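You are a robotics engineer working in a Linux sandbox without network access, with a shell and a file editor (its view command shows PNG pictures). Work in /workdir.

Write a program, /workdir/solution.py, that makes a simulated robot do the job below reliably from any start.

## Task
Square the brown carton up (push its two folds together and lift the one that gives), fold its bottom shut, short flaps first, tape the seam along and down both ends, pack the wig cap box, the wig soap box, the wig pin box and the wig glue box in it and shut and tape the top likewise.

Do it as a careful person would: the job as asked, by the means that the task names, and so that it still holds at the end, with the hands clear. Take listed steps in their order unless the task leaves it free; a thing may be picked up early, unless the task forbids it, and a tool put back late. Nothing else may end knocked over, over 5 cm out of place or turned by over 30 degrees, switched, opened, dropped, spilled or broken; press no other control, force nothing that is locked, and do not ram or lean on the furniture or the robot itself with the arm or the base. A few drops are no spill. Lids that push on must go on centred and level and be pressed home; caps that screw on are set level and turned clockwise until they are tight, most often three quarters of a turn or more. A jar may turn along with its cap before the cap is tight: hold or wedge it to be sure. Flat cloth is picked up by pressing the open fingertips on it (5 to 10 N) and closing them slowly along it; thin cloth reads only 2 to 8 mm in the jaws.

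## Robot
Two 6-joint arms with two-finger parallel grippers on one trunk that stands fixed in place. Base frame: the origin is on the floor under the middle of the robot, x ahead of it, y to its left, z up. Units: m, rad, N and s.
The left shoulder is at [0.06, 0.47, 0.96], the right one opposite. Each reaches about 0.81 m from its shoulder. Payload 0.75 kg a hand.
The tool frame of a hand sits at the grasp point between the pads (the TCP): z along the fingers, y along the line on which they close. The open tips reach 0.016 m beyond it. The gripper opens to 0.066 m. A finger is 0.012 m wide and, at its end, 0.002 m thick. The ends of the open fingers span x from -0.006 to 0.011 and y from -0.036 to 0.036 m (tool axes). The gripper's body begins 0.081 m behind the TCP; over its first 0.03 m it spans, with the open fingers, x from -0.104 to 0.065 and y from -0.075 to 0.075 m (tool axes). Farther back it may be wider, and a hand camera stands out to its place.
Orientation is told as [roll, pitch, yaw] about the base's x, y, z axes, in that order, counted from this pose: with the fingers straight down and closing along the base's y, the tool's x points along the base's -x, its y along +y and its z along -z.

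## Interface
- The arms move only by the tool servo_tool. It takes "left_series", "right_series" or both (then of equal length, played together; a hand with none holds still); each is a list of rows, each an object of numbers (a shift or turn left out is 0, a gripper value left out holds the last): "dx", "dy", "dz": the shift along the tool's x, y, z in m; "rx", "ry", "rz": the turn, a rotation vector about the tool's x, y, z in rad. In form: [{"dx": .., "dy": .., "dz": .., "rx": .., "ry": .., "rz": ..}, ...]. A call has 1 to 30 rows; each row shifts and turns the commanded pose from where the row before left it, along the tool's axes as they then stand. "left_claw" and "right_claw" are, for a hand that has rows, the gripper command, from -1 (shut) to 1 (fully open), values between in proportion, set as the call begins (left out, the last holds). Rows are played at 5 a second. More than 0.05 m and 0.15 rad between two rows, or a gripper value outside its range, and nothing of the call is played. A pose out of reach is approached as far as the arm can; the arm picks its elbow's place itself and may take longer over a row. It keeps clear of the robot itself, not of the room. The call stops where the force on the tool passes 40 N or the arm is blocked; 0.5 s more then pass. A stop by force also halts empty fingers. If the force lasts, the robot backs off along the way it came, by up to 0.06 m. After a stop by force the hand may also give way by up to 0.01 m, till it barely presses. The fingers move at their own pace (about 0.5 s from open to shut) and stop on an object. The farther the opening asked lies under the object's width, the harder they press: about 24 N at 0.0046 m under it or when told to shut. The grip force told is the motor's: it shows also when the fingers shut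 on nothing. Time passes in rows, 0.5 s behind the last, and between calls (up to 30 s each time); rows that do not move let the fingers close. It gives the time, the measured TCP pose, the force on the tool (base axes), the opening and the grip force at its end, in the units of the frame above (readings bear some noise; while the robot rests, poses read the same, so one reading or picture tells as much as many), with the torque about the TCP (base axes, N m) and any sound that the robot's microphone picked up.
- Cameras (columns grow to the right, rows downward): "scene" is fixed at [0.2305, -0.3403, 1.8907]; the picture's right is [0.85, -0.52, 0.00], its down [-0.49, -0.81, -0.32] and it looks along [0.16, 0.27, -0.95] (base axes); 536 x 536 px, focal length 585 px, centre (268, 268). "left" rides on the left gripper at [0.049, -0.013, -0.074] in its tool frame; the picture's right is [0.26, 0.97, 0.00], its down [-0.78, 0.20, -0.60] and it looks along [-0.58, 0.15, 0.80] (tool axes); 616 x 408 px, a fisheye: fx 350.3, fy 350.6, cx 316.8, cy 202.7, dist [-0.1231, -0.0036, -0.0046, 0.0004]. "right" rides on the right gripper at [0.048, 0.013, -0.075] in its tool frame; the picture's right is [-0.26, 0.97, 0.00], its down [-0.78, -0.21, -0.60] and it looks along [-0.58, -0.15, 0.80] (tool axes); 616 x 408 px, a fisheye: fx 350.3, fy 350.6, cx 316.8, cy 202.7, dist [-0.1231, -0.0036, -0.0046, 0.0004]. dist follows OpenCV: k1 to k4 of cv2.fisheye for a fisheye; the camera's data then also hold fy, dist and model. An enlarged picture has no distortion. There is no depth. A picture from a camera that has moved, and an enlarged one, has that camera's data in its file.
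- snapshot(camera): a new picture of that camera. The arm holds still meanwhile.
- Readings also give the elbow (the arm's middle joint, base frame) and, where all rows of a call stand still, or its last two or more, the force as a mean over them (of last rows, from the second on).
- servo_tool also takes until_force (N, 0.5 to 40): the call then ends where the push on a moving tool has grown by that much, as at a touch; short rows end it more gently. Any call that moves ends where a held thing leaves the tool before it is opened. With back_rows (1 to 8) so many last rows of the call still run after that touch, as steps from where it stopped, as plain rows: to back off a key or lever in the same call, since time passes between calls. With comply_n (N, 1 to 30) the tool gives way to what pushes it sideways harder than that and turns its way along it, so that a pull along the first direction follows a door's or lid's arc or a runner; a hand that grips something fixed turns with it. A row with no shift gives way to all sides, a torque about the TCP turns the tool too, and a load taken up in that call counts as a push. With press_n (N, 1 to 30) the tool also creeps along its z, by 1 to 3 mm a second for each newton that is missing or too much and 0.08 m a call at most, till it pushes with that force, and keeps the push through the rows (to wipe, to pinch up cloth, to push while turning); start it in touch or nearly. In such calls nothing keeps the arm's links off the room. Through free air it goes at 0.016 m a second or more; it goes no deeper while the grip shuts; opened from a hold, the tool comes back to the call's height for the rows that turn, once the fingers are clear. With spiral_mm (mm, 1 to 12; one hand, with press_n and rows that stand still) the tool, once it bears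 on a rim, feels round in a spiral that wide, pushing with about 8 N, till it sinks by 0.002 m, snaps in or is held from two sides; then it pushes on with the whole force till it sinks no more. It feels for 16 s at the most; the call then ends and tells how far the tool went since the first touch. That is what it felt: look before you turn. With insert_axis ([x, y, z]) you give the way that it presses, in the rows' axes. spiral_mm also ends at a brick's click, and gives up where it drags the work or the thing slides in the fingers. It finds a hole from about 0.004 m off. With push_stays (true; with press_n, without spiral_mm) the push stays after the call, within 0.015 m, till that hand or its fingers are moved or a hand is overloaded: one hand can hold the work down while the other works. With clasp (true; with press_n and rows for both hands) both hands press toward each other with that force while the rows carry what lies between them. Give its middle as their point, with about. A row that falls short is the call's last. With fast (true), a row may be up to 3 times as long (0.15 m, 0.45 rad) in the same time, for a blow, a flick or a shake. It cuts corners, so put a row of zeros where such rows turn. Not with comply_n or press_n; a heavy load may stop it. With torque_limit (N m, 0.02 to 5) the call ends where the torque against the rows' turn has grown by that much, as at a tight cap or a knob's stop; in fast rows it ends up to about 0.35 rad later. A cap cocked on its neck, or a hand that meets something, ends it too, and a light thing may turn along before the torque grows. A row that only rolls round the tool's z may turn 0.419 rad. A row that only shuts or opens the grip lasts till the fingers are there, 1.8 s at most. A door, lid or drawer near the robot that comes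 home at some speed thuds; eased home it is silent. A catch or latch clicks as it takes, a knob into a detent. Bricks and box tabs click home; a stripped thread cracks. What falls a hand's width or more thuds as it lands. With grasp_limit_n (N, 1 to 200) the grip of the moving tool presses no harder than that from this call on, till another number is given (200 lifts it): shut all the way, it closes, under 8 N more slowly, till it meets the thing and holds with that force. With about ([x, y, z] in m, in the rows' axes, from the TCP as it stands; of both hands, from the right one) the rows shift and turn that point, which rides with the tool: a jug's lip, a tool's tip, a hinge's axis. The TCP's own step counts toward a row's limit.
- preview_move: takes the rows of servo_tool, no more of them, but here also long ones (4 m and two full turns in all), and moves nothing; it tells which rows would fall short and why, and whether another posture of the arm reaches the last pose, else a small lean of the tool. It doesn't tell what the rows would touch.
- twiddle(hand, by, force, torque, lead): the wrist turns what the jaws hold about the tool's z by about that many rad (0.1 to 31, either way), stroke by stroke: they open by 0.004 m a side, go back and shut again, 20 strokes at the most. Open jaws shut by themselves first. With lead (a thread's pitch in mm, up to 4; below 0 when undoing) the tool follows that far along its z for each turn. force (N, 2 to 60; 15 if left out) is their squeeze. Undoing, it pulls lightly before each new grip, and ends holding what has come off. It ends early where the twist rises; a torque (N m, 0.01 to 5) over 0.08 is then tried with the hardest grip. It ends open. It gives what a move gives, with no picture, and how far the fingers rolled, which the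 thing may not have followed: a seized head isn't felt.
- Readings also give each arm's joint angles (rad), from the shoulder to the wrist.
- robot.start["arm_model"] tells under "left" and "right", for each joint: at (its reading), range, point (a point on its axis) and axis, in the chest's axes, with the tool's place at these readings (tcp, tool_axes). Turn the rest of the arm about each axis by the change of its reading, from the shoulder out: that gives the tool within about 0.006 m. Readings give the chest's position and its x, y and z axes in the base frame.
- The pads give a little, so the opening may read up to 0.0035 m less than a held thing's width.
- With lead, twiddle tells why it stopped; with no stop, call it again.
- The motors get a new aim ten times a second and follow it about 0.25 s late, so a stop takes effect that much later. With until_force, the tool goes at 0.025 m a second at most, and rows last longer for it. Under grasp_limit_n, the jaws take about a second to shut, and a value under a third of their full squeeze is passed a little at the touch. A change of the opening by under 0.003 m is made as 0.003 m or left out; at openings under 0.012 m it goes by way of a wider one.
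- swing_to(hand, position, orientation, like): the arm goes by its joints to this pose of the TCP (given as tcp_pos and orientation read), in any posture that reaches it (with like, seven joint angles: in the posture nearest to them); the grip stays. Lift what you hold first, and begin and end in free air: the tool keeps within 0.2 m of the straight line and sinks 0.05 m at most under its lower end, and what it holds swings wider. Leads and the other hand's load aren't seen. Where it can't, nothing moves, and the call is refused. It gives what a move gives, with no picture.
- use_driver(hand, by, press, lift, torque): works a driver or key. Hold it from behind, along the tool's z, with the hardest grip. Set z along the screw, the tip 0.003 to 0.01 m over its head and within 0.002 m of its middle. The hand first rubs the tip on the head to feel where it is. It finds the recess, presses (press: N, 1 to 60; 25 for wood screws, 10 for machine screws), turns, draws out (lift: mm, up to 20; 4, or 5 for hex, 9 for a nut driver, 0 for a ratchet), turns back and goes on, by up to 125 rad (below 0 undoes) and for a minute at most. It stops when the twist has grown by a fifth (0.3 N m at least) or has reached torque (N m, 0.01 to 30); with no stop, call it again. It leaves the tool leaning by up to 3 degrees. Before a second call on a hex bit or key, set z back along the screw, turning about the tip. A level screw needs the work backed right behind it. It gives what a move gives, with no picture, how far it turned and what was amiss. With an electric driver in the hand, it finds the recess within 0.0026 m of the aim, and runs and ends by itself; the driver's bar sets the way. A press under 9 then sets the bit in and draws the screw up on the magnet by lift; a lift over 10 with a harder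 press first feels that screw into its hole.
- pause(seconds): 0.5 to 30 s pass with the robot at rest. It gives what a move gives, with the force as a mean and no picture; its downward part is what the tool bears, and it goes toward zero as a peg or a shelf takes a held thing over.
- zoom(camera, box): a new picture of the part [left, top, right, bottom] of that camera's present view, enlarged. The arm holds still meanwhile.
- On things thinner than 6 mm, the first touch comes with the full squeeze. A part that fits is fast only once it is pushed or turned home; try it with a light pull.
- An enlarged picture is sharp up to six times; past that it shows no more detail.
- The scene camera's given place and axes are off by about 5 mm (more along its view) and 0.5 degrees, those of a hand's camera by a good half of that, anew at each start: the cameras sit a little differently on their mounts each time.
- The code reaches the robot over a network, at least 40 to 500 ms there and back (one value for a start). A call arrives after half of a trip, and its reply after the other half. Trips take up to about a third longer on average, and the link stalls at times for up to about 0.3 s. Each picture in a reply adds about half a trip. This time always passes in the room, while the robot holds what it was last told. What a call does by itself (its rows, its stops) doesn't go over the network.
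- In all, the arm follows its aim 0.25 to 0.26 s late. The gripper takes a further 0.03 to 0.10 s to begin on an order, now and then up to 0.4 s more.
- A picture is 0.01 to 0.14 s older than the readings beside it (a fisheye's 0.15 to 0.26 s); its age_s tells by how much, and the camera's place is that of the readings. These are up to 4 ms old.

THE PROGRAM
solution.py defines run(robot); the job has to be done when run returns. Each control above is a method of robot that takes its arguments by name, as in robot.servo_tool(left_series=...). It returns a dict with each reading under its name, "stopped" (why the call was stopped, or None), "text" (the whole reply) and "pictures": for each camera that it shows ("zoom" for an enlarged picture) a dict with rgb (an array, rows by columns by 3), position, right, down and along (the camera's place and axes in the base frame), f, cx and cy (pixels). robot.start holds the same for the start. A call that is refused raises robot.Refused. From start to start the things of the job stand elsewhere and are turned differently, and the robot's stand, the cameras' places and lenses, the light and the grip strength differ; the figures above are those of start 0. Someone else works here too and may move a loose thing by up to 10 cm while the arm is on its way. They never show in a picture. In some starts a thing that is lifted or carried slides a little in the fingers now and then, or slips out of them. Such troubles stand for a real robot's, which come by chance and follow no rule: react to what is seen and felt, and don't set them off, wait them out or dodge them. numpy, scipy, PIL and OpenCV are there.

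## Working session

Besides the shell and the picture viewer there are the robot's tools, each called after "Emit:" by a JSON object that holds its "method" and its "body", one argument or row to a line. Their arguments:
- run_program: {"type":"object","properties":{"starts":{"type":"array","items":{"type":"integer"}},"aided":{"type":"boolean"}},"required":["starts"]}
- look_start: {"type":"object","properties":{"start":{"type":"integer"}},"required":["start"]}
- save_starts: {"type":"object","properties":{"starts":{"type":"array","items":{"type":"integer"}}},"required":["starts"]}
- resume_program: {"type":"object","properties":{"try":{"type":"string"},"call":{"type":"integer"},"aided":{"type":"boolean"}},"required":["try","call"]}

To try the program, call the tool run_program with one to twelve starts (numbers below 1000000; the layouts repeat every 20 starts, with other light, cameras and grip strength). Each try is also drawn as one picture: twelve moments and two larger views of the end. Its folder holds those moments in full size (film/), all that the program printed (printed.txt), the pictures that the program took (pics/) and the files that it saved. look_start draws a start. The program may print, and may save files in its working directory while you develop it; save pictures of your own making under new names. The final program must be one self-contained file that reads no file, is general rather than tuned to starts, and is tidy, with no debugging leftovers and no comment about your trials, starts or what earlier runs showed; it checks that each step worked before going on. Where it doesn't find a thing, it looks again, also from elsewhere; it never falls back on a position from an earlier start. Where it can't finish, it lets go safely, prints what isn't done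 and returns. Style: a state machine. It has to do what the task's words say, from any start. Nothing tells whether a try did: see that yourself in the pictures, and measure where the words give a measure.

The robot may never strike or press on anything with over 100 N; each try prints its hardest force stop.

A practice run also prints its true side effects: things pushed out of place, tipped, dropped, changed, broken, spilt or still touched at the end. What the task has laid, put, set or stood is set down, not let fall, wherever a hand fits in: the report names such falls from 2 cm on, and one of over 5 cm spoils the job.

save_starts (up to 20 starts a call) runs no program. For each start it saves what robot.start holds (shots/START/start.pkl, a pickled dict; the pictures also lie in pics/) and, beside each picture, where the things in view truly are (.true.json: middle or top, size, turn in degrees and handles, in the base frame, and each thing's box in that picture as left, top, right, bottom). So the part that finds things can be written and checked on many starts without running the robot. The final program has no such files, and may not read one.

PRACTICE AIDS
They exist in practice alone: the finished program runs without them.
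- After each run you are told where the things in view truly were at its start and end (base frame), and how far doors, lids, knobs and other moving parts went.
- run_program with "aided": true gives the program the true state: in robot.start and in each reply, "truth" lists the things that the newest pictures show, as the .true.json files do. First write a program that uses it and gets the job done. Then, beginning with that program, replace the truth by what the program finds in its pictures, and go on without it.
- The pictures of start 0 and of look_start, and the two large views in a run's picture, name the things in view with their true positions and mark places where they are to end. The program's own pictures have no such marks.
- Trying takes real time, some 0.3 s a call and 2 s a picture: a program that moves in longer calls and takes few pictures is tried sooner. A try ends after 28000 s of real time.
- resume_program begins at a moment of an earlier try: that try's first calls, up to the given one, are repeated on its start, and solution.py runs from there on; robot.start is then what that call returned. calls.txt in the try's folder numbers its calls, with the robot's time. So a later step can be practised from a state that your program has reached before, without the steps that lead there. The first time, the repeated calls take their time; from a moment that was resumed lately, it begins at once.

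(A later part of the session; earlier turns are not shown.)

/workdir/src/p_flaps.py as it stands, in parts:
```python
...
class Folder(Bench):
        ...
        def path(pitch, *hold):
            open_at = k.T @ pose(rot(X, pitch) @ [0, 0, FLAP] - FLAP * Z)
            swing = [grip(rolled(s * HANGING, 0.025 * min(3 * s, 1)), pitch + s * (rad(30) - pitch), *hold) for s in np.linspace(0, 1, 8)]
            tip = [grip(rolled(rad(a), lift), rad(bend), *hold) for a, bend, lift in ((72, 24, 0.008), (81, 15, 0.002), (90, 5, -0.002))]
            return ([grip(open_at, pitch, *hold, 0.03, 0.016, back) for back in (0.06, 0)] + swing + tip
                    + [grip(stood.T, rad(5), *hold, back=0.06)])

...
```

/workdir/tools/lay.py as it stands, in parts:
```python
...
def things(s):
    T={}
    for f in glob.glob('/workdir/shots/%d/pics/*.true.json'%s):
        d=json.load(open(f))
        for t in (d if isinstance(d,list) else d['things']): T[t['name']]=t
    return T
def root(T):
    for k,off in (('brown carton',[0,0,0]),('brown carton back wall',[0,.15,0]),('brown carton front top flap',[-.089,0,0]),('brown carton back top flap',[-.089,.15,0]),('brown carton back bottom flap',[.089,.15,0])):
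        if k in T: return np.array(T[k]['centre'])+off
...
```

```bash
cd /workdir && cat src/r_pack.py exp/v1.py exp/e9.py
```

```text
# ---------------------------------------------------------------- turning the carton over and packing it

CLASP, CLASP_SPAN = 8.0, 0.052
BOXES = {"wig cap box": (0.1, 0.052, 0.034), "wig soap box": (0.085, 0.055, 0.032),
         "wig pin box": (0.075, 0.045, 0.028), "wig glue box": (0.09, 0.036, 0.03)}
SLOTS = dict(zip(BOXES, (-0.079, 0.078, -0.024, 0.026)))
FLOOR = CARD - HEIGHT / 2
SPREAD, GENTLE = rad(-35), 10


def box_hold(size, lean, roll):
    """The tool in the frame of a box (x across it, y along it), leaning toward the box's -y and rolled toward its -x."""
    R = rot(Y, -roll) @ rot(X, lean) @ aim(-Z, -X)
    return tip_pose(np.array([0, 0.008, size[2] / 2 - 0.014]), R)


class Packer(Taper):

    def shift_carton(self, place, heading):
        """Take the standing carton by two opposite corners, each between the open fingers of a hand, and slide it to a place."""
        k = self.carton
        goal = pose([place[0], place[1], k.T[2, 3]], rot(Z, heading))
        stops = [(k, 0.03)] + [(k.at(blend(k.T, goal, share)), 0) for share in np.linspace(0, 1, 5)] + [(k.at(goal), 0.03)]
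        height = np.clip(TABLE + 0.075 - k.T[2, 3], -0.02, 0.025)
        scene = [([], state.blocks()) for state, _ in stops]

        def contact(hand, state, out, slant, spin):
            inward = -SIDE[hand] * unit(X + Y)
            corner = SIDE[hand] * np.array([HALF, WIDTH / 2 + CARD, 0]) + height * Z
            fingers = inward * np.cos(slant) - Z * np.sin(slant)
            R = aim(fingers, np.cross(Z, fingers)) @ rot(Z, spin)
            return state.T @ tip_pose(corner + (0.028 - out) * inward, R, 0.005 * np.sign(inward @ R[:, 0]))

        ways = {}
        for hand in HANDS:
            options = [((slant, spin), ((slant - 40) / 20) ** 2, [contact(hand, *stop, rad(slant), rad(spin)) for stop in stops])
                       for slant in (30, 40, 50) for spin in (0, 180)]
            ways[hand] = choose(hand, options, hand_balls(hand, 0.06), self.fixed(), lambda key: scene, self.body[hand].joints)
        for way in ways.values():
            self.enter(way, 0.06)
        squeeze = [unit((b[:3, 3] - a[:3, 3]) * [1, 1, 0]) * 3.0 for a, b in zip(ways["left"].path, ways["right"].path)]
        self.body.move(0.05, push={hand: SIDE[hand] * squeeze[1] for hand in HANDS}, **{hand: way.path[1] for hand, way in ways.items()})
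        self.check("clasped")
        self.body.move(0.08, push={hand: SIDE[hand] * np.array(squeeze[2:-1]) for hand in HANDS}, **{hand: way.path[2:-1] for hand, way in ways.items()})
        self.check("slid")
        self.body.move(0.08, push={hand: 0 * Z for hand in HANDS}, **{hand: way.path[-1] for hand, way in ways.items()})
        self.carton = k.at(goal)

    def turn_over(self, place):
        """Clasp the long walls and turn the taped carton end over end, in two quarter turns.

        The left fingertips bear head-on, so that they grip and drive; the right one bears aslant, so that it slides.
        """
        k = self.carton
        across, middle = k.T[:3, 1], np.array([0, 0, -0.016])
        turns, lifts = rad([0, 0, 15, 30, 45, 60, 75, 90, 90]), [0, 0.012, 0.018, 0.02, 0.02, 0.02, 0.02, 0.016, 0]

        def turned(angle, lift):
            share = abs(angle) / np.pi
            return k.on_table(k.T[:3, :3] @ rot(Y, angle), k.T[:2, 3] * (1 - share) + place[:2] * share, lift)

        def stages(sense):
            first, second = ([(turned(sense * (begun + turn), lift), sense * turn, out) for turn, lift, out in
                              zip(np.r_[0, turns, turns[-1]], [0] + lifts + [0], [0.025] + [0] * len(turns) + [0.025])] for begun in (0, np.pi / 2))
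            return first + [(second[0][0], sense * turn, 0.025) for turn in rad([60, 30])] + second

        def contact(state, hand, R, out):
            edge = 0.005 * np.sign(-SIDE[hand] * across @ R[:, 0])
            return tip_pose(apply(state.T, middle + SIDE[hand] * (WIDTH / 2 + CARD + out) * Y), R, edge)

        def driver(turn, slant, begin):
            fingers = -across * np.cos(slant) - Z * np.sin(slant)
            return rot(across, turn - begin) @ aim(fingers, np.cross(Z, fingers))

        def prop(turn, slant, aside, spin):
            fingers = rot(Z, aside) @ across * np.cos(slant) - Z * np.sin(slant)
            return aim(fingers, np.cross(Z, fingers)) @ rot(Z, spin)

        def plan(hand, axes, width, keys, stops):
            scene = [([], state.blocks()) for state, _, _ in stops]
            options = [(key, cost, [contact(state, hand, axes(turn, *rad(key)), out) for state, turn, out in stops]) for key, cost in keys]
            return choose(hand, options, hand_balls(hand, width), self.fixed(), lambda key: scene, self.body[hand].joints)

        stops = {sense: stages(sense) for sense in (1, -1)}
        drivers = {sense: plan("left", driver, CLASP_SPAN, [((8, sense * begin), 0) for begin in (60, 75, 90)], stops[sense]) for sense in stops}
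        sense = min(drivers, key=lambda sense: drivers[sense].cost)
        props = [((slant, aside, spin), ((slant - 40) / 25) ** 2 + (aside / 20) ** 2) for slant in (35, 45, 55) for aside in (0, -12, -24) for spin in (0, 180)]
        ways = {"left": drivers[sense], "right": plan("right", prop, 0.0, props, stops[sense])}
        self.enter(ways["left"], CLASP_SPAN)
        self.enter(ways["right"], 0.0)
        count = len(turns) + 2
        for begin in (0, count + 2):
            path = {hand: way.path[begin:begin + count] for hand, way in ways.items()}
            if begin:
                self.body.move(0.2, **{hand: way.path[count:begin + 1] for hand, way in ways.items()})
            self.check("near")
            self.body.move(0.04, push={hand: -SIDE[hand] * CLASP * across for hand in HANDS}, **{hand: path[hand][1] for hand in HANDS})
            self.check("clasped")
            self.body.move(0.1, **{hand: path[hand][2:5] for hand in HANDS})
            self.check("half")
            self.body.move(0.1, **{hand: path[hand][5:-2] for hand in HANDS})
            self.check("turned")
            self.body.move(0.04, **{hand: path[hand][-2] for hand in HANDS})
            self.check("down")
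            self.body.move(0.08, push={hand: 0 * Z for hand in HANDS}, **{hand: path[hand][-1] for hand in HANDS})
            self.check("off")
        self.carton = stops[sense][-1][0].flipped().facing(SEAM)

    def spread_flaps(self):
        """Bend both long flaps outward, to make room for the hand."""
        k = self.carton
        stations = np.array([(0.04, 0.115), (0.045, 0.05), (0.085, 0.048), (0.115, 0.035), (0.13, 0.012), (0.132, 0.11)])
        ways = {}
        for hand in ("right", "left"):
            tips = [np.array([0, SIDE[hand] * y, HEIGHT / 2 + z]) for y, z in stations]
            options = [((out, along, spin), ((out - 20) / 20) ** 2 + (along / 40) ** 2,
                        [k.T @ tip_pose(tip, rot(X, -SIDE[hand] * rad(out)) @ rot(Y, rad(along)) @ DOWN @ rot(Z, rad(spin))) for tip in tips])
                       for out in (15, 25) for along in (-30, -15, 0) for spin in (90, 270)]
            mate = [arm_blocks("right", q, 0) for q in ways["right"].q] if ways else [[]] * len(stations)
            scene = [(k.blocks(but=[("front", "upper"), ("back", "upper")]) + blocks, []) for blocks in mate]
            ways[hand] = choose(hand, options, hand_balls(hand, 0), self.fixed(), lambda key: scene, self.body[hand].joints)
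        for way in ways.values():
            self.enter(way, 0.0)
        self.body.move(0.1, **{hand: way.path[1] for hand, way in ways.items()})
        self.check("inside")
        self.body.move(0.07, **{hand: way.path[2:5] for hand, way in ways.items()})
        self.check("spread")
        self.body.move(0.12, **{hand: way.path[5] for hand, way in ways.items()})
        self.carton = k.folded(("front", "back"), SPREAD)

    def pack(self, name):
        """Take a box by its long sides, lower it into the middle of the carton, move it over to its place and let go."""
        size, slot, k = np.array(BOXES[name]), SLOTS[name], self.carton
        B = self.things.pop(name)[0]
        B = B @ pose(R=rot(Z, np.pi / 2 * np.sign(-B[1, 0])))
        width = min(size[1] + 0.022, JAW)
        options = [((lean, roll), ((lean - 18) / 15) ** 2 + (roll / 12) ** 2,
                    [shifted(B @ box_hold(size, rad(lean), rad(roll)), rise * Z) for rise in (0.06, 0)])
                   for lean in (18, 26, 34) for roll in (0, 8, 15, 22)]
        pick = choose("right", options, hand_balls("right", width), TRUNK + k.blocks(), None, self.body["right"].joints)
        self.enter(pick, width)
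        self.body.settle("right")
        self.body.move(0.08, right=pick.path[1])
        self.body.settle("right")
        self.bcheck(name, "down")
        self.body.grip(rows=5, limit=GENTLE, right=0.0)
        self.body.move(0.12, right=pick.path[0])
        self.bcheck(name, "lifted")
        hold = inv(B) @ pick.path[1]
        signs = np.array([(i, j, h) for i in (-1, 1) for j in (-1, 0, 1) for h in (-1, 1)])
        self.loads["right"] = np.c_[apply(inv(hold), signs * (size[[1, 0, 2]] / 2 - 0.006)), np.full(len(signs), 0.006)]
        aside = WIDTH / 2 - size[0] / 2 - 0.009
        roll = np.sign(slot) * np.interp(abs(slot), [0.02, 0.08], [0, rad(27)])

        def held(x, z, roll, y=aside):
            R = box_hold(size, rad(18), roll)[:3, :3] @ hold[:3, :3].T
            low = (signs * size[[1, 0, 2]] / 2 @ R.T)[:, 2].min()
            return k.T @ pose([x, y, FLOOR + z - low], R) @ hold

        path = [held(0, 0.2, 0, aside - 0.008), held(0, 0.14, 0, aside - 0.008), held(0, 0.055, 0), held(slot * 0.9, 0.04, roll), held(slot, 0.008, roll)]
        scene = [(k.blocks(), [])] * len(path)
        way = choose("right", [(0, 0, path)], hand_balls("right", size[1]), self.fixed(), lambda key: scene, self.body["right"].joints, 0.01)
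        self.enter(way)
        self.bcheck(name, "over")
        self.body.move(0.1, right=path[1:3])
        self.bcheck(name, "in")
        self.body.move(0.08, right=path[3:])
        self.bcheck(name, "low")
        self.body.grip(rows=2, right=self.body["right"].width + 0.012)
        self.loads["right"] = np.zeros((0, 4))
        self.bcheck(name, "let go")
        self.body.move(0.15, right=path[-2::-1])
        self.bcheck(name, "out")
def run(robot):
    j = dev(Packer)(robot); b = j.body; r = j.robot
    k = j.true_carton('start')
    j.shift_carton([0.37, 0.02], rad(5))
    j.true_carton('shifted')
    j.spread_flaps()
    j.true_carton('spread'); j.park('left'); j.shot(); j.save('spread')
    for name in BOXES:
        j.pack(name); j.true_carton('')
    j.park('right'); j.shot(); j.save('packed')
def run(robot):
    b, _ = begin(robot); robot = b.robot
    k = cstat(b, quiet=True)
    def hand(side, p, e, t, lean=0):
        along = -side * t * np.cos(rad(e)) - Z * np.sin(rad(e))
        return tip_pose(p, rot(t, rad(-lean)) @ aim(along, side * np.cross(t, Z)), -0.005)
    c = k.T[:3, 3].copy(); c[2] = TABLE; t = unit(k.T[:3, 0] * [1, 1, 0])
    b.swing('left', hand(1, c + 0.21 * t + 0.15 * Z, 70, t, 15), LIKE)
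    b.swing('right', hand(-1, c - 0.2 * t + 0.15 * Z, 60, t), LIKE)
    robot.snapshot(camera='scene')
    L = lambda dy, z, e=71, lean=15: hand(1, c + (0.185 + dy) * t + z * Z, e, t, lean)
    Rr = lambda dy, z, e=60: hand(-1, c + (-0.185 + dy) * t + z * Z, e, t)
    h, F = 0.0035, 18
    b.move(left=[L(0.02, 0.03), L(0.015, 0.014)], right=[Rr(-0.02, 0.03), Rr(-0.018, 0.016)], claws=dict(left=0, right=0))
    zl = b.touch('left', -Z, 0.03, 0.008)[2, 3] - L(0, 0)[2, 3]
    zr = b.touch('right', -Z, 0.03, 0.008)[2, 3] - Rr(0, 0)[2, 3]
    b.move(0.03, left=L(0.012, zl), right=Rr(-0.015, zr + h))
    b.move(0.03, left=L(-0.008, zl), right=Rr(0.008, zr + h))
    yl, yr = -0.008 + b['left'].miss() @ t, 0.008 + b['right'].miss() @ t
    log('zl %.1f zr %.1f yl %.1f yr %.1f' % (zl * 1e3, zr * 1e3, yl * 1e3, yr * 1e3))
    for hnd in HANDS: b[hnd].goal = shifted(b[hnd].goal, t * (b[hnd].miss() @ t)); b[hnd].q = inverse(hnd, b[hnd].goal, b[hnd].q); b[hnd].lead[:] = 0
    b.move(rows=4, left=b['left'].goal, right=b['right'].goal, push=dict(left=-F * t - 5 * Z, right=F * t)); cstat(b, 'pressed')
    def at(a, th):
        s = np.interp(a, (0, 20, 85), (0, 0, 0.09)); w, th_ = rad(a - th), rad(th)
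        A = np.array([0.22 * (np.cos(th_) - 1) - s, 0.22 * np.sin(th_)]); C = np.array([0.15 * (1 - np.cos(w)) - s, 0.15 * np.sin(w) - 0.005])
        el, er, lean = np.interp(a, (25, 90), (71, 42)), np.interp(a, (25, 90, 160), (60, 52, 35)), np.interp(a, (25, 90), (15, 5))
        return L(yl + A[0], zl + A[1], el, lean), Rr(yr + C[0], zr + h + C[1], er)
    def go(a, th, F, sp=0.04, tell=False):
        l, r = at(a, th); edge = lambda T: apply(T, (-0.005, 0, TIP)); u = unit(edge(l) - edge(r))
        b.move(sp, left=l, right=r, push=dict(left=-F * u - 5 * Z * (a < 25), right=F * u))
        d = np.linalg.norm(edge(b['left'].at) - yl * t - (zl - 0.0035) * Z - edge(b['right'].at) + yr * t + (zr + h - 0.0087) * Z)
        if not tell: cstat(b, quiet=True); return
        cstat(b, 'a %d (felt %.1f)' % (a, np.degrees(np.arccos(np.clip((d * d - 0.22 ** 2 - 0.15 ** 2) / 0.066, -1, 1)))))
    for a, th, F in ((11, 0, 18), (20, 0, 13), (30, 0, 10), (45, 2, 7), (60, 4, 6), (75, 6, 5), (90, 9, 4)):
        go(a, th, F, 0.02 if a < 25 else 0.04)
    for a in (101, 112, 122, 129): go(a, max(9, a - 90), 4, 0.05, a > 120)
    go(131, 41, 5, 0.04, True)
    for _ in range(3): robot.pause(seconds=5); cstat(b)
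    for a in (120, 108, 96, 88): go(a, max(0, a - 88), 1, 0.05, a < 100)
    l0, r0 = b['left'].goal, b['right'].goal
    b.move(0.04, left=shifted(l0, 0.02 * t + 0.005 * Z), right=shifted(r0, -0.04 * t + 0.01 * Z)); cstat(b, 'released')
    b.move(left=shifted(l0, 0.04 * t + 0.1 * Z), right=shifted(r0, -0.06 * t + 0.03 * Z))
    for _ in range(2): robot.pause(seconds=5); cstat(b)
    shot(b, 's', c + 0.05 * Z, 0.3); robot.snapshot(camera='scene')
    checkpoint(b, 'square', (c, t, zl, zr, carton_truth(robot).T))
```

```bash
cd /workdir && cat exp/dev.py exp/dev2.py tools/mk.py tools/last.sh tools/rect.py; ls; ls tries 2>/dev/null | tail -5
```

```text
# ---- DEV
import pickle, time, base64, zlib
np.set_printoptions(precision=4, suppress=True, linewidth=200)
LOG = open('log.txt', 'w')
BODY = []
def log(*a):
    print(*a, file=LOG); LOG.flush()
KNOWN = ('time', 'tcp_pos', 'orientation', 'contact_force', 'mean force', 'wrist_torque', 'grip_width', 'grip_force', 'joint angles', '_elbow', "z of", 'chest position', 'chest axes', 'taken', 'stops so far')
class Spy:
    def __init__(self, robot, n=0):
        self.r = robot; self.start = robot.start; self.n = n; self.Refused = robot.Refused
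        self.truth = {}; self.hist = []; self.t = 0; self.see(robot.start); self.shots = []
    def see(self, r):
        self.t = r.get('time', self.t)
        self.fresh = {t['name'].replace('brown carton ', ''): t for t in r.get('truth', [])}
        self.truth.update(self.fresh)
    def __getattr__(self, k):
        f = getattr(self.r, k)
        def g(**kw):
            r = f(**kw); self.n += 1; self.see(r)
            extra = [l for l in r['text'].split('\n') if not l.split(':')[0].endswith(KNOWN) and 'of its own' not in l]
            if extra: log('  .. call', self.n, k, extra)
            arms = {h: dict(BODY[0][h].__dict__) for h in HANDS} if BODY else None
            with open('hist.pkl', 'ab') as o: pickle.dump((self.n, k, {a: b for a, b in r.items() if a not in ('pictures',)}, arms), o)
            return r
        return g
def flaps(robot):
    return ' '.join('%s=%.4g' % (''.join(w[0] for w in k.split()), v['now']) for k, v in sorted(robot.fresh.items()) if 'now' in v and not (k in ('back wall', 'right wall') and 'left wall' in robot.fresh) and (abs(v['now']) > 0.6))
def thing(robot, k):
    t = robot.truth.get(k)
    return None if t is None else '%s%s y%s t%s' % ('' if k in robot.fresh else 'OLD', t.get('centre', t.get('top')), t.get('yaw'), t.get('tilt'))
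def status(b, tag=''):
    r = b.robot
    I = lambda v: ','.join('%d' % round(x) for x in v)
    log('[%d t%.0f] %s' % (r.n, r.t, tag), ' '.join('%s %s m %s F %s w%.0f' % (h[0].upper(), I(b[h].at[:3, 3] * 1000), I(b[h].miss() * 1000), I(b[h].force), b[h].width * 1000) for h in HANDS if b[h].goal is not None), '|', flaps(r), thing(r, 'brown carton') or '')
def shot(b, name, at=None, size=0.25, cam='scene'):
    from PIL import Image, ImageDraw
    r = b.robot
    if at is None:
        p = r.snapshot(camera=cam)['pictures'][cam]
    else:
        c = SCENE; d = np.array(at) - c['position']; z = d @ c['along']
        u, v = c['cx'] + c['f'] * (d @ c['right']) / z, c['cy'] + c['f'] * (d @ c['down']) / z; h = min(size * c['f'] / z, 267)
        u, v = np.clip(u, h, 536 - h), np.clip(v, h, 536 - h)
        p = r.zoom(camera='scene', box=[int(u - h), int(v - h), int(u + h), int(v + h)])['pictures']['zoom']
    Image.fromarray(p['rgb']).save('s%03d_%s.png' % (r.n, name))
    return p
def checkpoint(b, name, extra=None):
    pickle.dump(dict(n=b.robot.n, arms={h: b[h].__dict__ for h in HANDS}, scene={k: v for k, v in SCENE.items() if k != 'rgb'}, extra=extra, truth=b.robot.truth), open('ck_%s.pkl' % name, 'wb'))
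    log('== checkpoint', name, b.robot.n)
def begin(robot):
    global SCENE
    if CK is None:
        b = Body(Spy(robot)); SCENE = robot.start['pictures']['scene']; BODY.append(b); return b, None
    ck = pickle.loads(zlib.decompress(base64.b64decode(CK)))
    b = Body.__new__(Body); b.robot = Spy(robot, ck['n']); b.arms = {h: Arm(h) for h in HANDS}
    for h in HANDS: b[h].__dict__.update(ck['arms'][h])
    SCENE = ck['scene']; b.robot.truth = {**ck['truth'], **b.robot.truth}
    BODY.append(b)
    return b, ck['extra']
def gun_truth(robot, hint=None):
    t = robot.truth['red tape gun']; c = np.array(t['centre']); d = np.array(t['handles'][0]) - c
    if hint is None: return pose(c, rot(Z, rad(t['yaw'])))
    def f(v):
        R = rot(v) @ hint
        return np.r_[(R @ [-0.0935, -0.0175, 0] - d) / 0.001, (np.degrees(np.arccos(np.clip(R[2, 2], -1, 1))) - t['tilt']) / 0.5, (R[:, 1] - hint[:, 1]) * 3]
    return pose(c, rot(least_squares(f, np.zeros(3)).x) @ hint)
def gstat(b, tag, hand='left', quiet=False):
    t = b.robot.truth['red tape gun']; A = b[hand].at; d = unit(np.array(t['centre']) - t['handles'][0]); y = A[:3, 1]
    x = unit(d - y * (d @ y)); G = gun_truth(b.robot, np.column_stack([x, y, np.cross(x, y)])); T = inv(A) @ G
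    gx, gy = T[:3, 0], T[:3, 1]
    if not quiet: status(b, tag)
    log('     gun%s tcp-in-gun %s pivot %.0f play %.1f twist %.1f roller %s foot %.3f grip %.0f' % ('' if 'red tape gun' in b.robot.fresh else ' OLD', (inv(T)[:3, 3] * 1000).round(), np.degrees(np.arctan2(gx[2], -gx[0])), np.degrees(np.arcsin(gx[1])), np.degrees(np.arcsin(T[1, 2])), (apply(G, [0.1415, -0.0505, 0.003]) * 1000).round(), t['foot_top_z'][0], b.reply[hand + '_grip_force']))
    return G
HOLD = pose([-0.106, -0.0175, -0.006], np.column_stack([-Z, Y, X]))
def gun_at(p, beta, t, n=Z):
    c, s = np.cos(rad(beta)), np.sin(rad(beta)); x, y = -(c * t + s * n), c * n - s * t
    R = np.column_stack([x, y, np.cross(x, y)])
    return pose(p - R @ ROLLER, R) @ HOLD
LIKE = np.array([0, 0, 1.5, 0, 1.5, 0])
LAST = [None]
def carton_truth(robot, guess=None):
    F = robot.fresh; flaps = np.zeros(8); corner = None
    SIM = dict(lower='bottom', upper='top')
    for i, (w, e) in enumerate(FLAPS):
        t = robot.truth.get('%s %s flap' % (w, SIM[e]))
        if t: flaps[i] = rad(t['now'])
    for src in (robot.truth, F):
        for k in ('back wall', 'right wall', 'left wall'):
            if k in src: corner = rad(180 - src[k]['now'] if k == 'back wall' else src[k]['now'])
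    guess = guess if guess is not None else LAST[0].T if LAST[0] is not None else pose([0.45, 0.1, 0.75], np.column_stack([Y, Z, X]))
    def make(v): return Carton(pose(guess[:3, 3] + v[:3], rot(v[3:]) @ guess[:3, :3]), corner, flaps)
    def f(v):
        c = make(v); r = [v * 1e-4]
        for k, (T, half) in c.panels().items():
            name = 'brown carton' if k == 'front' else k + ' wall' if isinstance(k, str) else '%s %s flap' % (k[0], SIM[k[1]])
            if name in F:
                r.append(T[:3, 3] - F[name]['centre'])
                if 'pivot' in F[name] and not isinstance(k, str): r.append(T[:3, 3] - T[:3, 1] * FLAP / 2 - F[name]['pivot'])
        return np.concatenate(r)
    s = least_squares(f, np.zeros(6)); c = make(s.x); c.err = np.abs(s.fun).max(); LAST[0] = c
    return c
def cstat(b, tag='', quiet=False):
    c = carton_truth(b.robot); I = lambda v: ','.join('%d' % round(x) for x in v); R = c.T[:3, :3]
    if not quiet:
        r = b.robot; log('[%d t%.0f] %s' % (r.n, r.t, tag), ' '.join('%s %s m %s F %s w%.0f' % (h[0].upper(), I(b[h].at[:3, 3] * 1000), I(b[h].miss() * 1000), I(b[h].force), b[h].width * 1000) for h in HANDS if b[h].goal is not None))
    log('     carton %s ex az%.0f el%.0f ez %s corner %.1f bottom %s top %s (err %.0f n%d)' % (I(c.T[:3, 3] * 1000), np.degrees(np.arctan2(R[1, 0], R[0, 0])), np.degrees(np.arcsin(R[2, 0])), I(R[:, 2] * 100), np.degrees(c.corner), I(np.degrees(c.flaps[:4])), I(np.degrees(c.flaps[4:])), c.err * 1000, sum('flap' in k or 'wall' in k for k in b.robot.fresh)))
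    return c
def statics(robot):
    out = {}
    for k, t in robot.truth.items():
        if k.startswith('wig') or 'tray' in k or k == 'red tape gun':
            if abs(t['centre'][2] - 0.76) < 0.03: out[k] = (pose(t['centre'], rot(Z, rad(t['yaw']))), np.array(t['size']) / 2)
    return out
def dev(cls):
    class Dev(cls):
        def __init__(self, robot):
            b, extra = begin(robot)
            cls.__init__(self, b.robot) if CK is None else None
            self.robot, self.body = b.robot, b
            if isinstance(extra, dict):
                state = dict(extra); LAST[0] = Carton(state.pop('LAST'))
                if state.get('carton') is not None: state['carton'] = Carton(*state['carton'])
                self.__dict__.update(state)
            else:
                self.things, self.carton, self.loads = statics(b.robot), None, {hand: np.zeros((0, 4)) for hand in HANDS}
                if extra is not None: LAST[0] = Carton(extra[-1] if isinstance(extra, tuple) else extra)
        def note(self, *w): log('   ', *w)
        def check(self, tag): return cstat(self.body, tag)
        def true_carton(self, tag='', snap=True):
            if snap: self.robot.snapshot(camera='scene')
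            if LAST[0] is not None and self.carton is not None:
                cands = [self.carton.T @ np.diag(d) for d in ([1., 1, 1, 1], [1., -1, -1, 1], [-1., -1, 1, 1], [-1., 1, -1, 1])]
                fits = [carton_truth(self.robot, T) for T in cands]; LAST[0] = min(fits, key=lambda c: c.err)
            k = cstat(self.body, tag)
            if k.T[2, 2] < -0.7: k = k.flipped()
            if k.T[:3, 0] @ [0.6, 0.8, 0] < 0: k = Carton(k.T @ np.diag([-1., -1, 1, 1]), k.corner, k.flaps[[2, 3, 0, 1, 6, 7, 4, 5]])
            self.carton = k
            return k
        def save(self, name):
            state = {k: v for k, v in self.__dict__.items() if k not in ('robot', 'body')}
            if self.carton is not None: state['carton'] = (self.carton.T, self.carton.corner, self.carton.flaps)
            checkpoint(self.body, name, dict(state, LAST=LAST[0].T if LAST[0] is not None else pose()))
        def shot(self, name='s', size=0.25):
            shot(self.body, name, self.carton.T[:3, 3] + 0.04 * Z, size); self.robot.snapshot(camera='scene')
    return Dev
def gun_now(j, hand='left'):
    b = j.body; t = b.robot.truth['red tape gun']; A = b[hand].at; d = unit(np.array(t['centre']) - t['handles'][0]); y = A[:3, 1]
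    x = unit(d - y * (d @ y)); return gun_truth(b.robot, np.column_stack([x, y, np.cross(x, y)]))
def gcheck(j, tag):
    b = j.body; G = gun_now(j); T = inv(b['left'].at) @ G; I = lambda v: ','.join('%d' % round(x) for x in v)
    S = seam_frame(j.carton); L = inv(S) @ G
    log('[%d t%.0f] %s' % (b.robot.n, b.robot.t, tag), ' '.join('%s m %s F %s w%.1f' % (h[0].upper(), I(S[:3, :3].T @ b[h].miss() * 1000), I(S[:3, :3].T @ b[h].force), b[h].width * 1000) for h in HANDS),
        '| gun%s pinch %s pivot %.0f play %.1f roller %s lean %.0f axis %s' % ('' if 'red tape gun' in b.robot.fresh else ' OLD', I(apply(inv(T), [0, 0, TIP - 0.004]) * 1000), np.degrees(np.arctan2(T[2, 0], -T[0, 0])), np.degrees(np.arcsin(T[1, 0])),
        I(apply(L, ROLLER) * 1000), np.degrees(np.arctan2(-L[0, 0], -L[2, 0])), I(L[:3, 2] * 57.3)), 'grip %.1f' % b.reply['left_grip_force'])
    return G
Taper.gcheck = gcheck
def aim_roller(j, want, mask):
    j.robot.snapshot(camera='right')
    err = apply(inv(seam_frame(j.carton)) @ gun_now(j), ROLLER) - want
    j.drift = j.drift + err * mask; log('   drift', (j.drift * 1000).round())
Taper.aim_roller = aim_roller
def tape_view(j):
    b = j.body; S = seam_frame(j.carton)
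    b.move(0.15, left=j.gun_at(-0.02, 0.1, 0, HANGS))
    V = S @ tip_pose(np.array([0.2, 0.0, 0.03]), rot(Y, rad(35)) @ aim(-Z, -Y))
    b.move(right=V, claws=dict(right=JAW)); shot(b, 'r', cam='right'); j.check('')
    shot(b, 's', S[:3, 3], 0.2)
def bcheck(j, name, tag):
    t = j.robot.truth[name]; I = lambda v: ','.join('%d' % round(x) for x in v); b = j.body
    k = cstat(b, tag); A = b['right'].at
    T = k.T if k.T[:3, 0] @ j.carton.T[:3, 0] > 0 else k.T @ np.diag([-1., -1, 1, 1])
    log('     %s%s in carton %s in tool %s yaw %s tilt %s foot %s' % (name, '' if name in j.robot.fresh else ' OLD', I(apply(inv(T), t['centre']) * 1000), I(apply(inv(A), t['centre']) * 1000), t['yaw'], t.get('tilt'), t.get('foot_top_z')))
Packer.bcheck = bcheck
# usage: mk.py EXPFILE [RUN CKNAME]
import sys,glob,base64,zlib,pickle
src=''.join(open(f).read() for f in sorted(glob.glob('src/[a-y]_*.py')))
ck='None'
if len(sys.argv)>2:
    run=glob.glob('runs/%s*'%sys.argv[2])[0]
    raw=open('%s/ck_%s.pkl'%(run,sys.argv[3]),'rb').read()
    ck=repr(base64.b64encode(zlib.compress(raw)).decode())
    print('resume',run,'call',pickle.loads(raw)['n'])
out=src+open('exp/dev.py').read()+open('exp/dev2.py').read()+'CK = %s\n'%ck+open(sys.argv[1]).read()
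compile(out,'solution.py','exec')
open('solution.py','w').write(out)
#!/bin/bash
# print log of the last run and build a montage of its dev shots
d=$(ls -d runs/* | tail -1); [ -n "$1" ] && d=$(ls -d runs/$1* | tail -1)
echo $d; cut -c1-260 $d/log.txt | tail -${N:-70}
python3 -c "from PIL import Image; Image.new(\"RGB\",(8,8)).save(\"/tmp/m.png\")"
fs=$(ls $d/s[0-9]*.png 2>/dev/null); [ -n "$fs" ] && python3 tools/mont.py /tmp/m.png ${C:-4} ${W:-420} $fs
import json,numpy as np,cv2
from PIL import Image
def load(p):
    c=json.load(open(p.replace('.png','.json')))
    for k in('position','right','down','along'): c[k]=np.array(c[k])
    c['rgb']=np.array(Image.open(p).convert('RGB')); return c
def proj(c,P):
    d=np.asarray(P,float)-c['position']
    x,y,z=d@c['right'],d@c['down'],d@c['along']
    if c.get('model')=='fisheye':
        r=np.hypot(x,y)+1e-12; t=np.arctan2(r,z); k=c['dist']
        td=t*(1+k[0]*t**2+k[1]*t**4+k[2]*t**6+k[3]*t**8)
        return np.stack([c['cx']+c['f']*td*x/r,c['cy']+c['fy']*td*y/r],-1)
    return np.stack([c['cx']+c['f']*x/z,c['cy']+c.get('fy',c['f'])*y/z],-1)
def ray(c,u,v):
    x,y=(u-c['cx'])/c['f'],(v-c['cy'])/c.get('fy',c['f'])
    if c.get('model')=='fisheye':
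        td=np.hypot(x,y);t=td;k=c['dist']
        for _ in range(30): t=td/(1+k[0]*t**2+k[1]*t**4+k[2]*t**6+k[3]*t**8)
        d=np.sin(t)*(x*c['right']+y*c['down'])/max(td,1e-9)+np.cos(t)*c['along']
    else: d=x*c['right']+y*c['down']+c['along']
    return d/np.linalg.norm(d)
def hit(c,u,v,z):
    d=ray(c,u,v); return c['position']+d*(z-c['position'][2])/d[2]
def plan(c,o,ex,ey,W,H,res):
    u,v=np.meshgrid(np.arange(W)-W/2,np.arange(H)-H/2)
    P=np.array(o)+u[...,None]*res*np.array(ex)-v[...,None]*res*np.array(ey)
    m=proj(c,P).astype(np.float32)-0.5
    return cv2.remap(c['rgb'],m[...,0],m[...,1],cv2.INTER_CUBIC)
def grid(im,res,step=0.01):
    H,W=im.shape[:2]; o=im.copy()
    for k in range(-60,61):
        x=int(round(W/2+k*step/res)); y=int(round(H/2-k*step/res))
        col=(255,255,255) if k%5 else (0,255,255)
        cv2.line(o,(x,0),(x,H),col,1); cv2.line(o,(0,y),(W,y),col,1)
    o=cv2.addWeighted(o,0.25,im,0.75,0)
    for k in range(-60,61,5):
        x=int(round(W/2+k*step/res)); y=int(round(H/2-k*step/res))
        cv2.putText(o,str(int(round(k*step*1000))),(x+2,12),0,0.4,(0,0,255)); cv2.putText(o,str(int(round(k*step*1000))),(2,y-2),0,0.4,(0,0,255))
    return o
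exp
pics
runs
shots
solution.py
src
start0
tools
```

```bash
cd /workdir
cut -c1-220 runs/079*/log.txt | head -50; cat tools/lay.py; cat tools/hist.py
```

```text
[175 t298] start L 381,244,805 m -1,-2,-1 F 7,-3,2 w51 R 467,24,813 m 1,1,0 F 19,16,-11 w0
     carton 445,152,792 ex az-155 el-0 ez 0,0,100 corner 87.5 bottom 90,90,90,92 top 1,0,0,1 (err 1 n10)
    left (50, 0) cost 2.6 gap 33 graze 20 [-0.12  0.77  1.35  2.43 -1.29 -1.05] [-0.46  0.99  0.91  2.46 -1.47 -1.18]
    travel left 8.0 2
    right (40, 0) cost 26.8 gap -14 graze 24 [ 0.93  0.62  1.77 -1.16 -0.24  0.95] [ 1.24  0.35  2.35  0.63 -0.48 -0.33]
    travel right 3.0 2
[182 t313] clasped L 509,254,825 m -1,-4,1 F 21,-1,0 w60 R 380,45,823 m 0,0,2 F -8,-14,8 w60
     carton 448,156,792 ex az-159 el0 ez 0,0,100 corner 87.5 bottom 90,90,90,92 top 1,0,0,1 (err 1 n11)
[183 t316] slid L 461,94,823 m -6,-4,-1 F -23,14,3 w60 R 274,-59,824 m 2,0,2 F 7,10,-10 w60
     carton 367,25,792 ex az179 el0 ez 0,0,100 corner 87.5 bottom 90,90,90,91 top 1,0,0,1 (err 1 n11)
[185 t318] shifted L 487,119,822 m 0,-1,-2 F -24,12,3 w60 R 263,-79,825 m 10,2,4 F 16,20,-12 w60
     carton 367,25,792 ex az179 el0 ez 0,0,100 corner 87.5 bottom 90,90,90,91 top 1,0,0,1 (err 1 n11)
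    right (25, 0, 270) cost 0.5 gap 48 graze inf [ 0.87  0.43  1.32  0.31  1.06 -0.79] [ 0.73  0.21  1.67  0.38  0.99 -0.99]
    travel right 42.3 2
    left (25, 0, 270) cost 1.3 gap 34 graze inf [-0.79  0.31  1.5  -0.36  1.04 -2.21] [-0.62  0.13  1.78 -0.42  1.01 -1.99]
    travel left 8.2 3
[192 t333] inside L 368,76,908 m 0,0,1 F 2,-4,6 w0 R 366,-27,908 m 0,0,0 F 2,4,7 w0
     carton 298,124,792 ex az180 el-0 ez 0,0,100 corner 87.5 bottom 90,90,90,90 top 1,0,1,1 (err 1 n10)
[193 t335] spread L 368,160,868 m -1,-1,-2 F 0,0,5 w0 R 366,-112,870 m 1,0,1 F 3,2,5 w0
     carton 301,130,792 ex az-177 el-0 ez 0,0,100 corner 87.5 bottom 90,90,90,90 top 0,0,1,1 (err 1 n9)
[195 t337] spread L 369,165,967 m 0,1,0 F 0,0,-8 w0 R 366,-116,967 m 1,-1,0 F -1,-1,-10 w0
     carton 301,132,792 ex az-176 el-0 ez 0,0,100 corner 87.5 bottom 90,90,90,90 top 0,0,1,1 (err 1 n9)
    travel left 0.5 2
== checkpoint spread 198
    right (18, 0) cost 1.1 gap 39 graze inf [ 0.78  0.12  2.28  0.39  0.52 -0.99] [ 0.78  0.3   2.31  0.62  0.34 -1.23]
    travel right 0.5 2
[202 t346] down L 341,511,1136 m -1,0,-1 F 7,-1,4 w0 R 278,-199,779 m -1,0,-1 F 4,2,6 w66
     carton 301,131,792 ex az-176 el-0 ez 0,0,100 corner 87.5 bottom 90,90,90,90 top 0,0,1,1 (err 1 n9)
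     wig cap box in carton -45,-331,-31 in tool 8,-1,16 yaw -97.0 tilt 0 foot [0.744, 0.778]
[204 t350] lifted L 340,511,1136 m -1,0,-1 F 6,0,3 w0 R 278,-200,836 m -1,-1,-3 F -2,-2,-12 w52
     carton 301,131,792 ex az-176 el-0 ez 0,0,100 corner 87.5 bottom 90,90,90,90 top 0,0,1,1 (err 1 n9)
     wig cap box in carton -47,-332,27 in tool 8,1,14 yaw -95.0 tilt 0 foot [0.803, 0.837]
    right 0 cost 213.6 gap -9 graze inf [ 1.15  1.04 -0.02  0.14  1.63 -0.45] [ 1.14  1.36  0.13  0.55  1.51 -0.44]
import json,glob,pickle,numpy as np
def things(s):
    T={}
    for f in glob.glob('/workdir/shots/%d/pics/*.true.json'%s):
        d=json.load(open(f))
        for t in (d if isinstance(d,list) else d['things']): T[t['name']]=t
    return T
def root(T):
    for k,off in (('brown carton',[0,0,0]),('brown carton back wall',[0,.15,0]),('brown carton front top flap',[-.089,0,0]),('brown carton back top flap',[-.089,.15,0]),('brown carton back bottom flap',[.089,.15,0])):
        if k in T: return np.array(T[k]['centre'])+off
if __name__=='__main__':
  for s in range(20):
    T=things(s); c=root(T)
    g=T.get('red tape gun'); bx=[T[k] for k in T if k.startswith('wig')]
    print(s, c[:2].round(3), 'gun',(np.array(g['centre'])-c)[:2].round(3),g['yaw'], ' '.join('%s(%d,%d,%d)'%(b['name'][4],*((np.array(b['centre'])-c)[:2]*1000),int(b['yaw'])) for b in sorted(bx,key=lambda b:b['centre'][0])), [(k,((np.array(T[k]['centre'])-c)[:2]*1000).round().tolist(),T[k]['yaw']) for k in T if 'carton' not in k and 'wig' not in k and 'gun' not in k and 'packing' not in k])
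import pickle,glob
exec(open('/workdir/src/a_base.py').read()); exec(open('/workdir/src/b_arms.py').read())
np.set_printoptions(precision=3,suppress=True,linewidth=200)
def hist(run):
    out=[]
    with open(sorted(glob.glob('/workdir/runs/%s*'%run))[-1]+'/hist.pkl','rb') as f:
        while True:
            try: out.append(pickle.load(f))
            except EOFError: return out
def jac(h,q):
    T=forward(h,q);J=np.zeros((6,6))
    for i in range(6):
        d=np.zeros(6);d[i]=1e-5;U=forward(h,q+d)
        J[:3,i]=(U-T)[:3,3]/1e-5;J[3:,i]=rotvec(U[:3,:3]@T[:3,:3].T)/1e-5
    return J
```

```bash
cd /workdir && ls /tmp/*.py | head -50; cat /tmp/leaf.py; python3 tools/lay.py | cut -c1-230; python3 -c "
import sys; sys.path.insert(0,'tools')
from lay import *
T=things(3)
for k,v in T.items():
    if 'flap' not in k and 'wall' not in k: print(k,{a:b for a,b in v.items() if a not in('name','box')})
"
```

```text
/tmp/a.py
/tmp/b.py
/tmp/card.py
/tmp/chk.py
/tmp/g.py
/tmp/h44.py
/tmp/h45.py
/tmp/j.py
/tmp/leaf.py
/tmp/leaf2.py
/tmp/off.py
/tmp/off2.py
/tmp/opt.py
/tmp/ov.py
/tmp/study.py
/tmp/study2.py
/tmp/tab.py
import sys; sys.path.insert(0,'/workdir/tools')
from rect import *; from lay import *
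ims=[]
for s in range(20):
    c=load('/workdir/shots/%d/pics/000_scene.png'%s); T=things(s); r=root(T)
    res=0.002; im=plan(c,[0.55,0.1,0.74],[0,-1,0],[1,0,0],450,330,res)
    hsv=cv2.cvtColor(im,cv2.COLOR_RGB2HSV)
    m=((hsv[...,1]<70)&(hsv[...,2]>120)).astype(np.uint8)
    m[200:]=0
    m=cv2.morphologyEx(m,cv2.MORPH_OPEN,np.ones((2,2),np.uint8))
    n,lab,st,_=cv2.connectedComponentsWithStats(m)
    b=1+np.argmax(st[1:,4]); v,u=np.nonzero(lab==b)
    P=np.c_[0.55-(v-165)*res,0.1-(u-225)*res]
    h=cv2.convexHull(P.astype(np.float32))[:,0]
    e=[(a,b) for a,b in zip(h,np.roll(h,-1,0))]
    ap=cv2.approxPolyDP(h,0.008,True)[:,0]
    e=[(a,b) for a,b in zip(ap,np.roll(ap,-1,0)) if abs(a[1]-b[1])>0.15 and abs(a[0]-b[0])<0.6*abs(a[1]-b[1])]
    a,b=min(e,key=lambda e:e[0][0]+e[1][0]) if e else (np.zeros(2),)*2
    print(s,r[:2].round(3),'cam',c['position'].round(2),'edge',a.round(3),b.round(3),'rel',((a+b)/2-r[:2]).round(3),'len %.3f'%np.linalg.norm(a-b))
    im=im.copy()
    for p in (a,b): cv2.circle(im,(int(225-(p[1]-0.1)/res),int(165-(p[0]-0.55)/res)),3,(255,0,0),-1)
    cv2.putText(im,str(s),(5,20),0,0.7,(0,255,0),2); ims.append(im)
Image.fromarray(np.vstack([np.hstack(ims[i:i+4]) for i in range(0,20,4)])).save('/tmp/m.png')
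0 [0.5   0.165] gun [0.001 0.246] 3.0 c(-108,-441,-79) s(-25,-421,-78) p(55,-402,-76) g(125,-387,-75) []
brown carton {'centre': [0.5, 0.265, 0.742], 'size': [0.22, 0.101, 0.004], 'yaw': -90.0, 'tilt': 0, 'foot_top_z': [0.74, 0.743]}
wig cap box {'centre': [0.386, -0.088, 0.761], 'size': [0.1, 0.052, 0.034], 'yaw': -92.0, 'tilt': 0, 'foot_top_z': [0.744, 0.778]}
brown carton inside {'top': [0.456, 0.265, 0.818], 'size': [0.208, 0.138], 'yaw': -90.0}
wig soap box {'centre': [0.472, -0.087, 0.76], 'size': [0.085, 0.055, 0.032], 'yaw': -90.0, 'tilt': 0, 'foot_top_z': [0.744, 0.776]}
wig pin box {'centre': [0.554, -0.087, 0.758], 'size': [0.075, 0.045, 0.028], 'yaw': -89.0, 'tilt': 0, 'foot_top_z': [0.744, 0.772]}
wig glue box {'centre': [0.626, -0.086, 0.759], 'size': [0.09, 0.036, 0.03], 'yaw': -87.0, 'tilt': 0, 'foot_top_z': [0.744, 0.774]}
order tray {'centre': [0.506, -0.087, 0.745], 'size': [0.15, 0.32, 0.01], 'yaw': -90.0, 'tilt': 0, 'foot_top_z': [0.74, 0.75]}Traceback (most recent call last):
  File "/workdir/tools/lay.py", line 15, in <module>
    print(s, c[:2].round(3), 'gun',(np.array(g['centre'])-c)[:2].round(3),g['yaw'], ' '.join('%s(%d,%d,%d)'%(b['name'][4],*((np.array(b['centre'])-c)[:2]*1000),int(b['yaw'])) for b in sorted(bx,key=lambda b:b['centre'][0])), [(k,((np.array(T[k]['centre'])-c)[:2]*1000).round().tolist(),T[k]['yaw']) for k in T if 'carton' not in k and 'wig' not in k and 'gun' not in k and 'packing' not in k])
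                                             ~^^^^^^^^^^
TypeError: 'NoneType' object is not subscriptable
```

```bash
cd /workdir && cat /tmp/leaf2.py | head -30; cp /tmp/leaf.py tools/leaf.py; python3 tools/leaf.py; python3 -c "
import sys; sys.path.insert(0,'tools')
from lay import *
for s in range(20):
    T=things(s); c=root(T)
    print(s,c[:2].round(3),[(k[4:8],((np.array(T[k]['centre'])-c)[:2]*1000).round().astype(int).tolist(),T[k]['yaw']) for k in T if 'carton' not in k and ('tray' in k or 'gun' in k)], sum('wig' in k for k in T))
"
```

```text
import sys; sys.path.insert(0,'/workdir/tools')
from rect import *
from scipy.optimize import least_squares
E={0:([0.696,0.29],[0.77,-0.124]),2:([0.74,0.188],[0.696,-0.23]),9:([0.636,0.308],[0.658,-0.112]),11:([0.71,0.342],[0.764,-0.072]),16:([0.616,0.35],[0.658,-0.076]),19:([0.588,0.292],[0.628,-0.124]),1:([0.532,0.306],[0.6,-0.108])}
ims=[]
for s,(a,b) in E.items():
    c=load('/workdir/shots/%d/pics/000_scene.png'%s); a=np.r_[a,.74]; b=np.r_[b,.74]
    hsv=cv2.cvtColor(c['rgb'],cv2.COLOR_RGB2HSV); m=((hsv[...,1]<70)&(hsv[...,2]>120)).astype(np.uint8)
    u=(a-b)/np.linalg.norm(a-b); n=np.cross(u,[0,0,1])
    im=c['rgb'].copy()
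    for lean,col in ((20,(255,0,0)),(30,(0,200,0)),(40,(0,0,255))):
        up=n*np.sin(np.radians(lean))+np.array([0,0,np.cos(np.radians(lean))])
        P=proj(c,[a,b,b+0.297*up,a+0.297*up]); cv2.polylines(im,[P.astype(np.int32)],True,col,1)
    ims.append(im)
Image.fromarray(np.vstack([np.hstack(ims[:3]),np.hstack(ims[3:6])])).save('/tmp/m.png')
0 [0.5   0.165] cam [ 0.23 -0.34  1.89] edge [0.696 0.29 ] [ 0.77  -0.124] rel [ 0.233 -0.082] len 0.421
1 [0.35  0.165] cam [-0.11  0.9   1.63] edge [0.532 0.306] [ 0.6   -0.108] rel [ 0.216 -0.066] len 0.420
2 [0.5   0.065] cam [0.31 0.62 1.35] edge [0.74  0.188] [ 0.696 -0.23 ] rel [ 0.218 -0.086] len 0.420
3 [0.5   0.265] cam [0.45 0.89 1.36] edge [0.782 0.452] [0.718 0.036] rel [ 0.25  -0.021] len 0.421
4 [0.45  0.215] cam [0.34 0.8  1.37] edge [0.726 0.364] [ 0.65  -0.048] rel [ 0.238 -0.057] len 0.419
5 [0.45  0.165] cam [-0.16 -0.91  2.17] edge [0.712 0.33 ] [ 0.7   -0.024] rel [ 0.256 -0.012] len 0.354
6 [0.35  0.265] cam [0.07 0.81 1.92] edge [0.604 0.454] [0.584 0.036] rel [ 0.244 -0.02 ] len 0.418
7 [0.45  0.165] cam [0.03 0.77 1.78] edge [0.686 0.294] [ 0.764 -0.126] rel [ 0.275 -0.081] len 0.427
8 [0.45  0.215] cam [ 0.12 -0.2   2.1 ] edge [0.658 0.356] [ 0.712 -0.058] rel [ 0.235 -0.066] len 0.418
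9 [0.4   0.165] cam [0.22 0.57 1.54] edge [0.636 0.308] [ 0.658 -0.112] rel [ 0.247 -0.067] len 0.421
10 [0.34  0.193] cam [-0.21 -0.4   1.5 ] edge [0. 0.] [0. 0.] rel [-0.34  -0.193] len 0.000
11 [0.5   0.215] cam [ 0.21 -0.77  1.71] edge [0.71  0.342] [ 0.764 -0.072] rel [ 0.237 -0.08 ] len 0.418
12 [0.4   0.165] cam [0.16 0.61 1.48] edge [0.64 0.29] [ 0.622 -0.124] rel [ 0.231 -0.082] len 0.414
13 [0.348 0.165] cam [-0.24 -0.55  1.39] edge [0.58  0.358] [ 0.548 -0.06 ] rel [ 0.216 -0.016] len 0.419
14 [0.5   0.115] cam [0.22 0.71 1.34] edge [0.764 0.296] [ 0.714 -0.122] rel [ 0.239 -0.028] len 0.421
15 [0.5   0.115] cam [0.43 0.53 1.55] edge [0.79  0.244] [ 0.708 -0.168] rel [ 0.249 -0.077] len 0.420
16 [0.4   0.215] cam [-0.19  1.19  1.9 ] edge [0.616 0.35 ] [ 0.658 -0.076] rel [ 0.237 -0.078] len 0.428
17 [0.35  0.165] cam [0.33 0.76 1.38] edge [0.632 0.35 ] [ 0.572 -0.068] rel [ 0.252 -0.024] len 0.422
18 [0.5   0.115] cam [0.17 0.66 1.84] edge [0.736 0.248] [ 0.712 -0.172] rel [ 0.224 -0.077] len 0.421
19 [0.35  0.165] cam [-0.36 -0.84  2.14] edge [0.588 0.292] [ 0.628 -0.124] rel [ 0.258 -0.081] len 0.418
0 [0.5   0.165] [('tape', [1, 246], 3.0), ('ing ', [5, 246], -87.0)] 4
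1 [0.35  0.165] [('r tr', [3, -426], -88.0)] 4
2 [0.5   0.065] [('r tr', [3, -408], -76.0), ('tape', [5, 243], -1.0)] 4
3 [0.5   0.265] [('r tr', [6, -352], -90.0)] 4
4 [0.45  0.215] [('r tr', [12, -389], -78.0), ('tape', [5, 263], -8.0)] 4
5 [0.45  0.165] [('r tr', [12, -416], -93.0)] 4
6 [0.35  0.265] [('tape', [12, 242], -2.0), ('ing ', [17, 242], -92.0), ('r tr', [-11, -376], -88.0)] 4
7 [0.45  0.165] [('r tr', [-5, -409], -96.0)] 4
8 [0.45  0.215] [('tape', [8, 262], -8.0), ('ing ', [12, 261], -98.0), ('r tr', [3, -408], -78.0)] 4
9 [0.4   0.165] [('r tr', [-2, -377], -95.0), ('tape', [1, 253], -4.0)] 4
10 [0.34  0.193] [('r tr', [22, -382], -94.0)] 4
11 [0.5   0.215] [] 4
12 [0.4   0.165] [('r tr', [21, -384], -107.0), ('tape', [16, 230], 0.0)] 4
13 [0.348 0.165] [] 4
14 [0.5   0.115] [('r tr', [-2, -358], -87.0)] 4
15 [0.5   0.115] [('r tr', [0, -427], -93.0)] 4
16 [0.4   0.215] [('r tr', [12, -391], -79.0)] 4
17 [0.35  0.165] [('r tr', [-1, -419], -100.0), ('tape', [5, 234], -1.0)] 4
18 [0.5   0.115] [('r tr', [22, -344], -84.0), ('tape', [9, 275], 2.0)] 4
19 [0.35  0.165] [('r tr', [24, -420], -88.0), ('tape', [9, 279], -11.0)] 4
```

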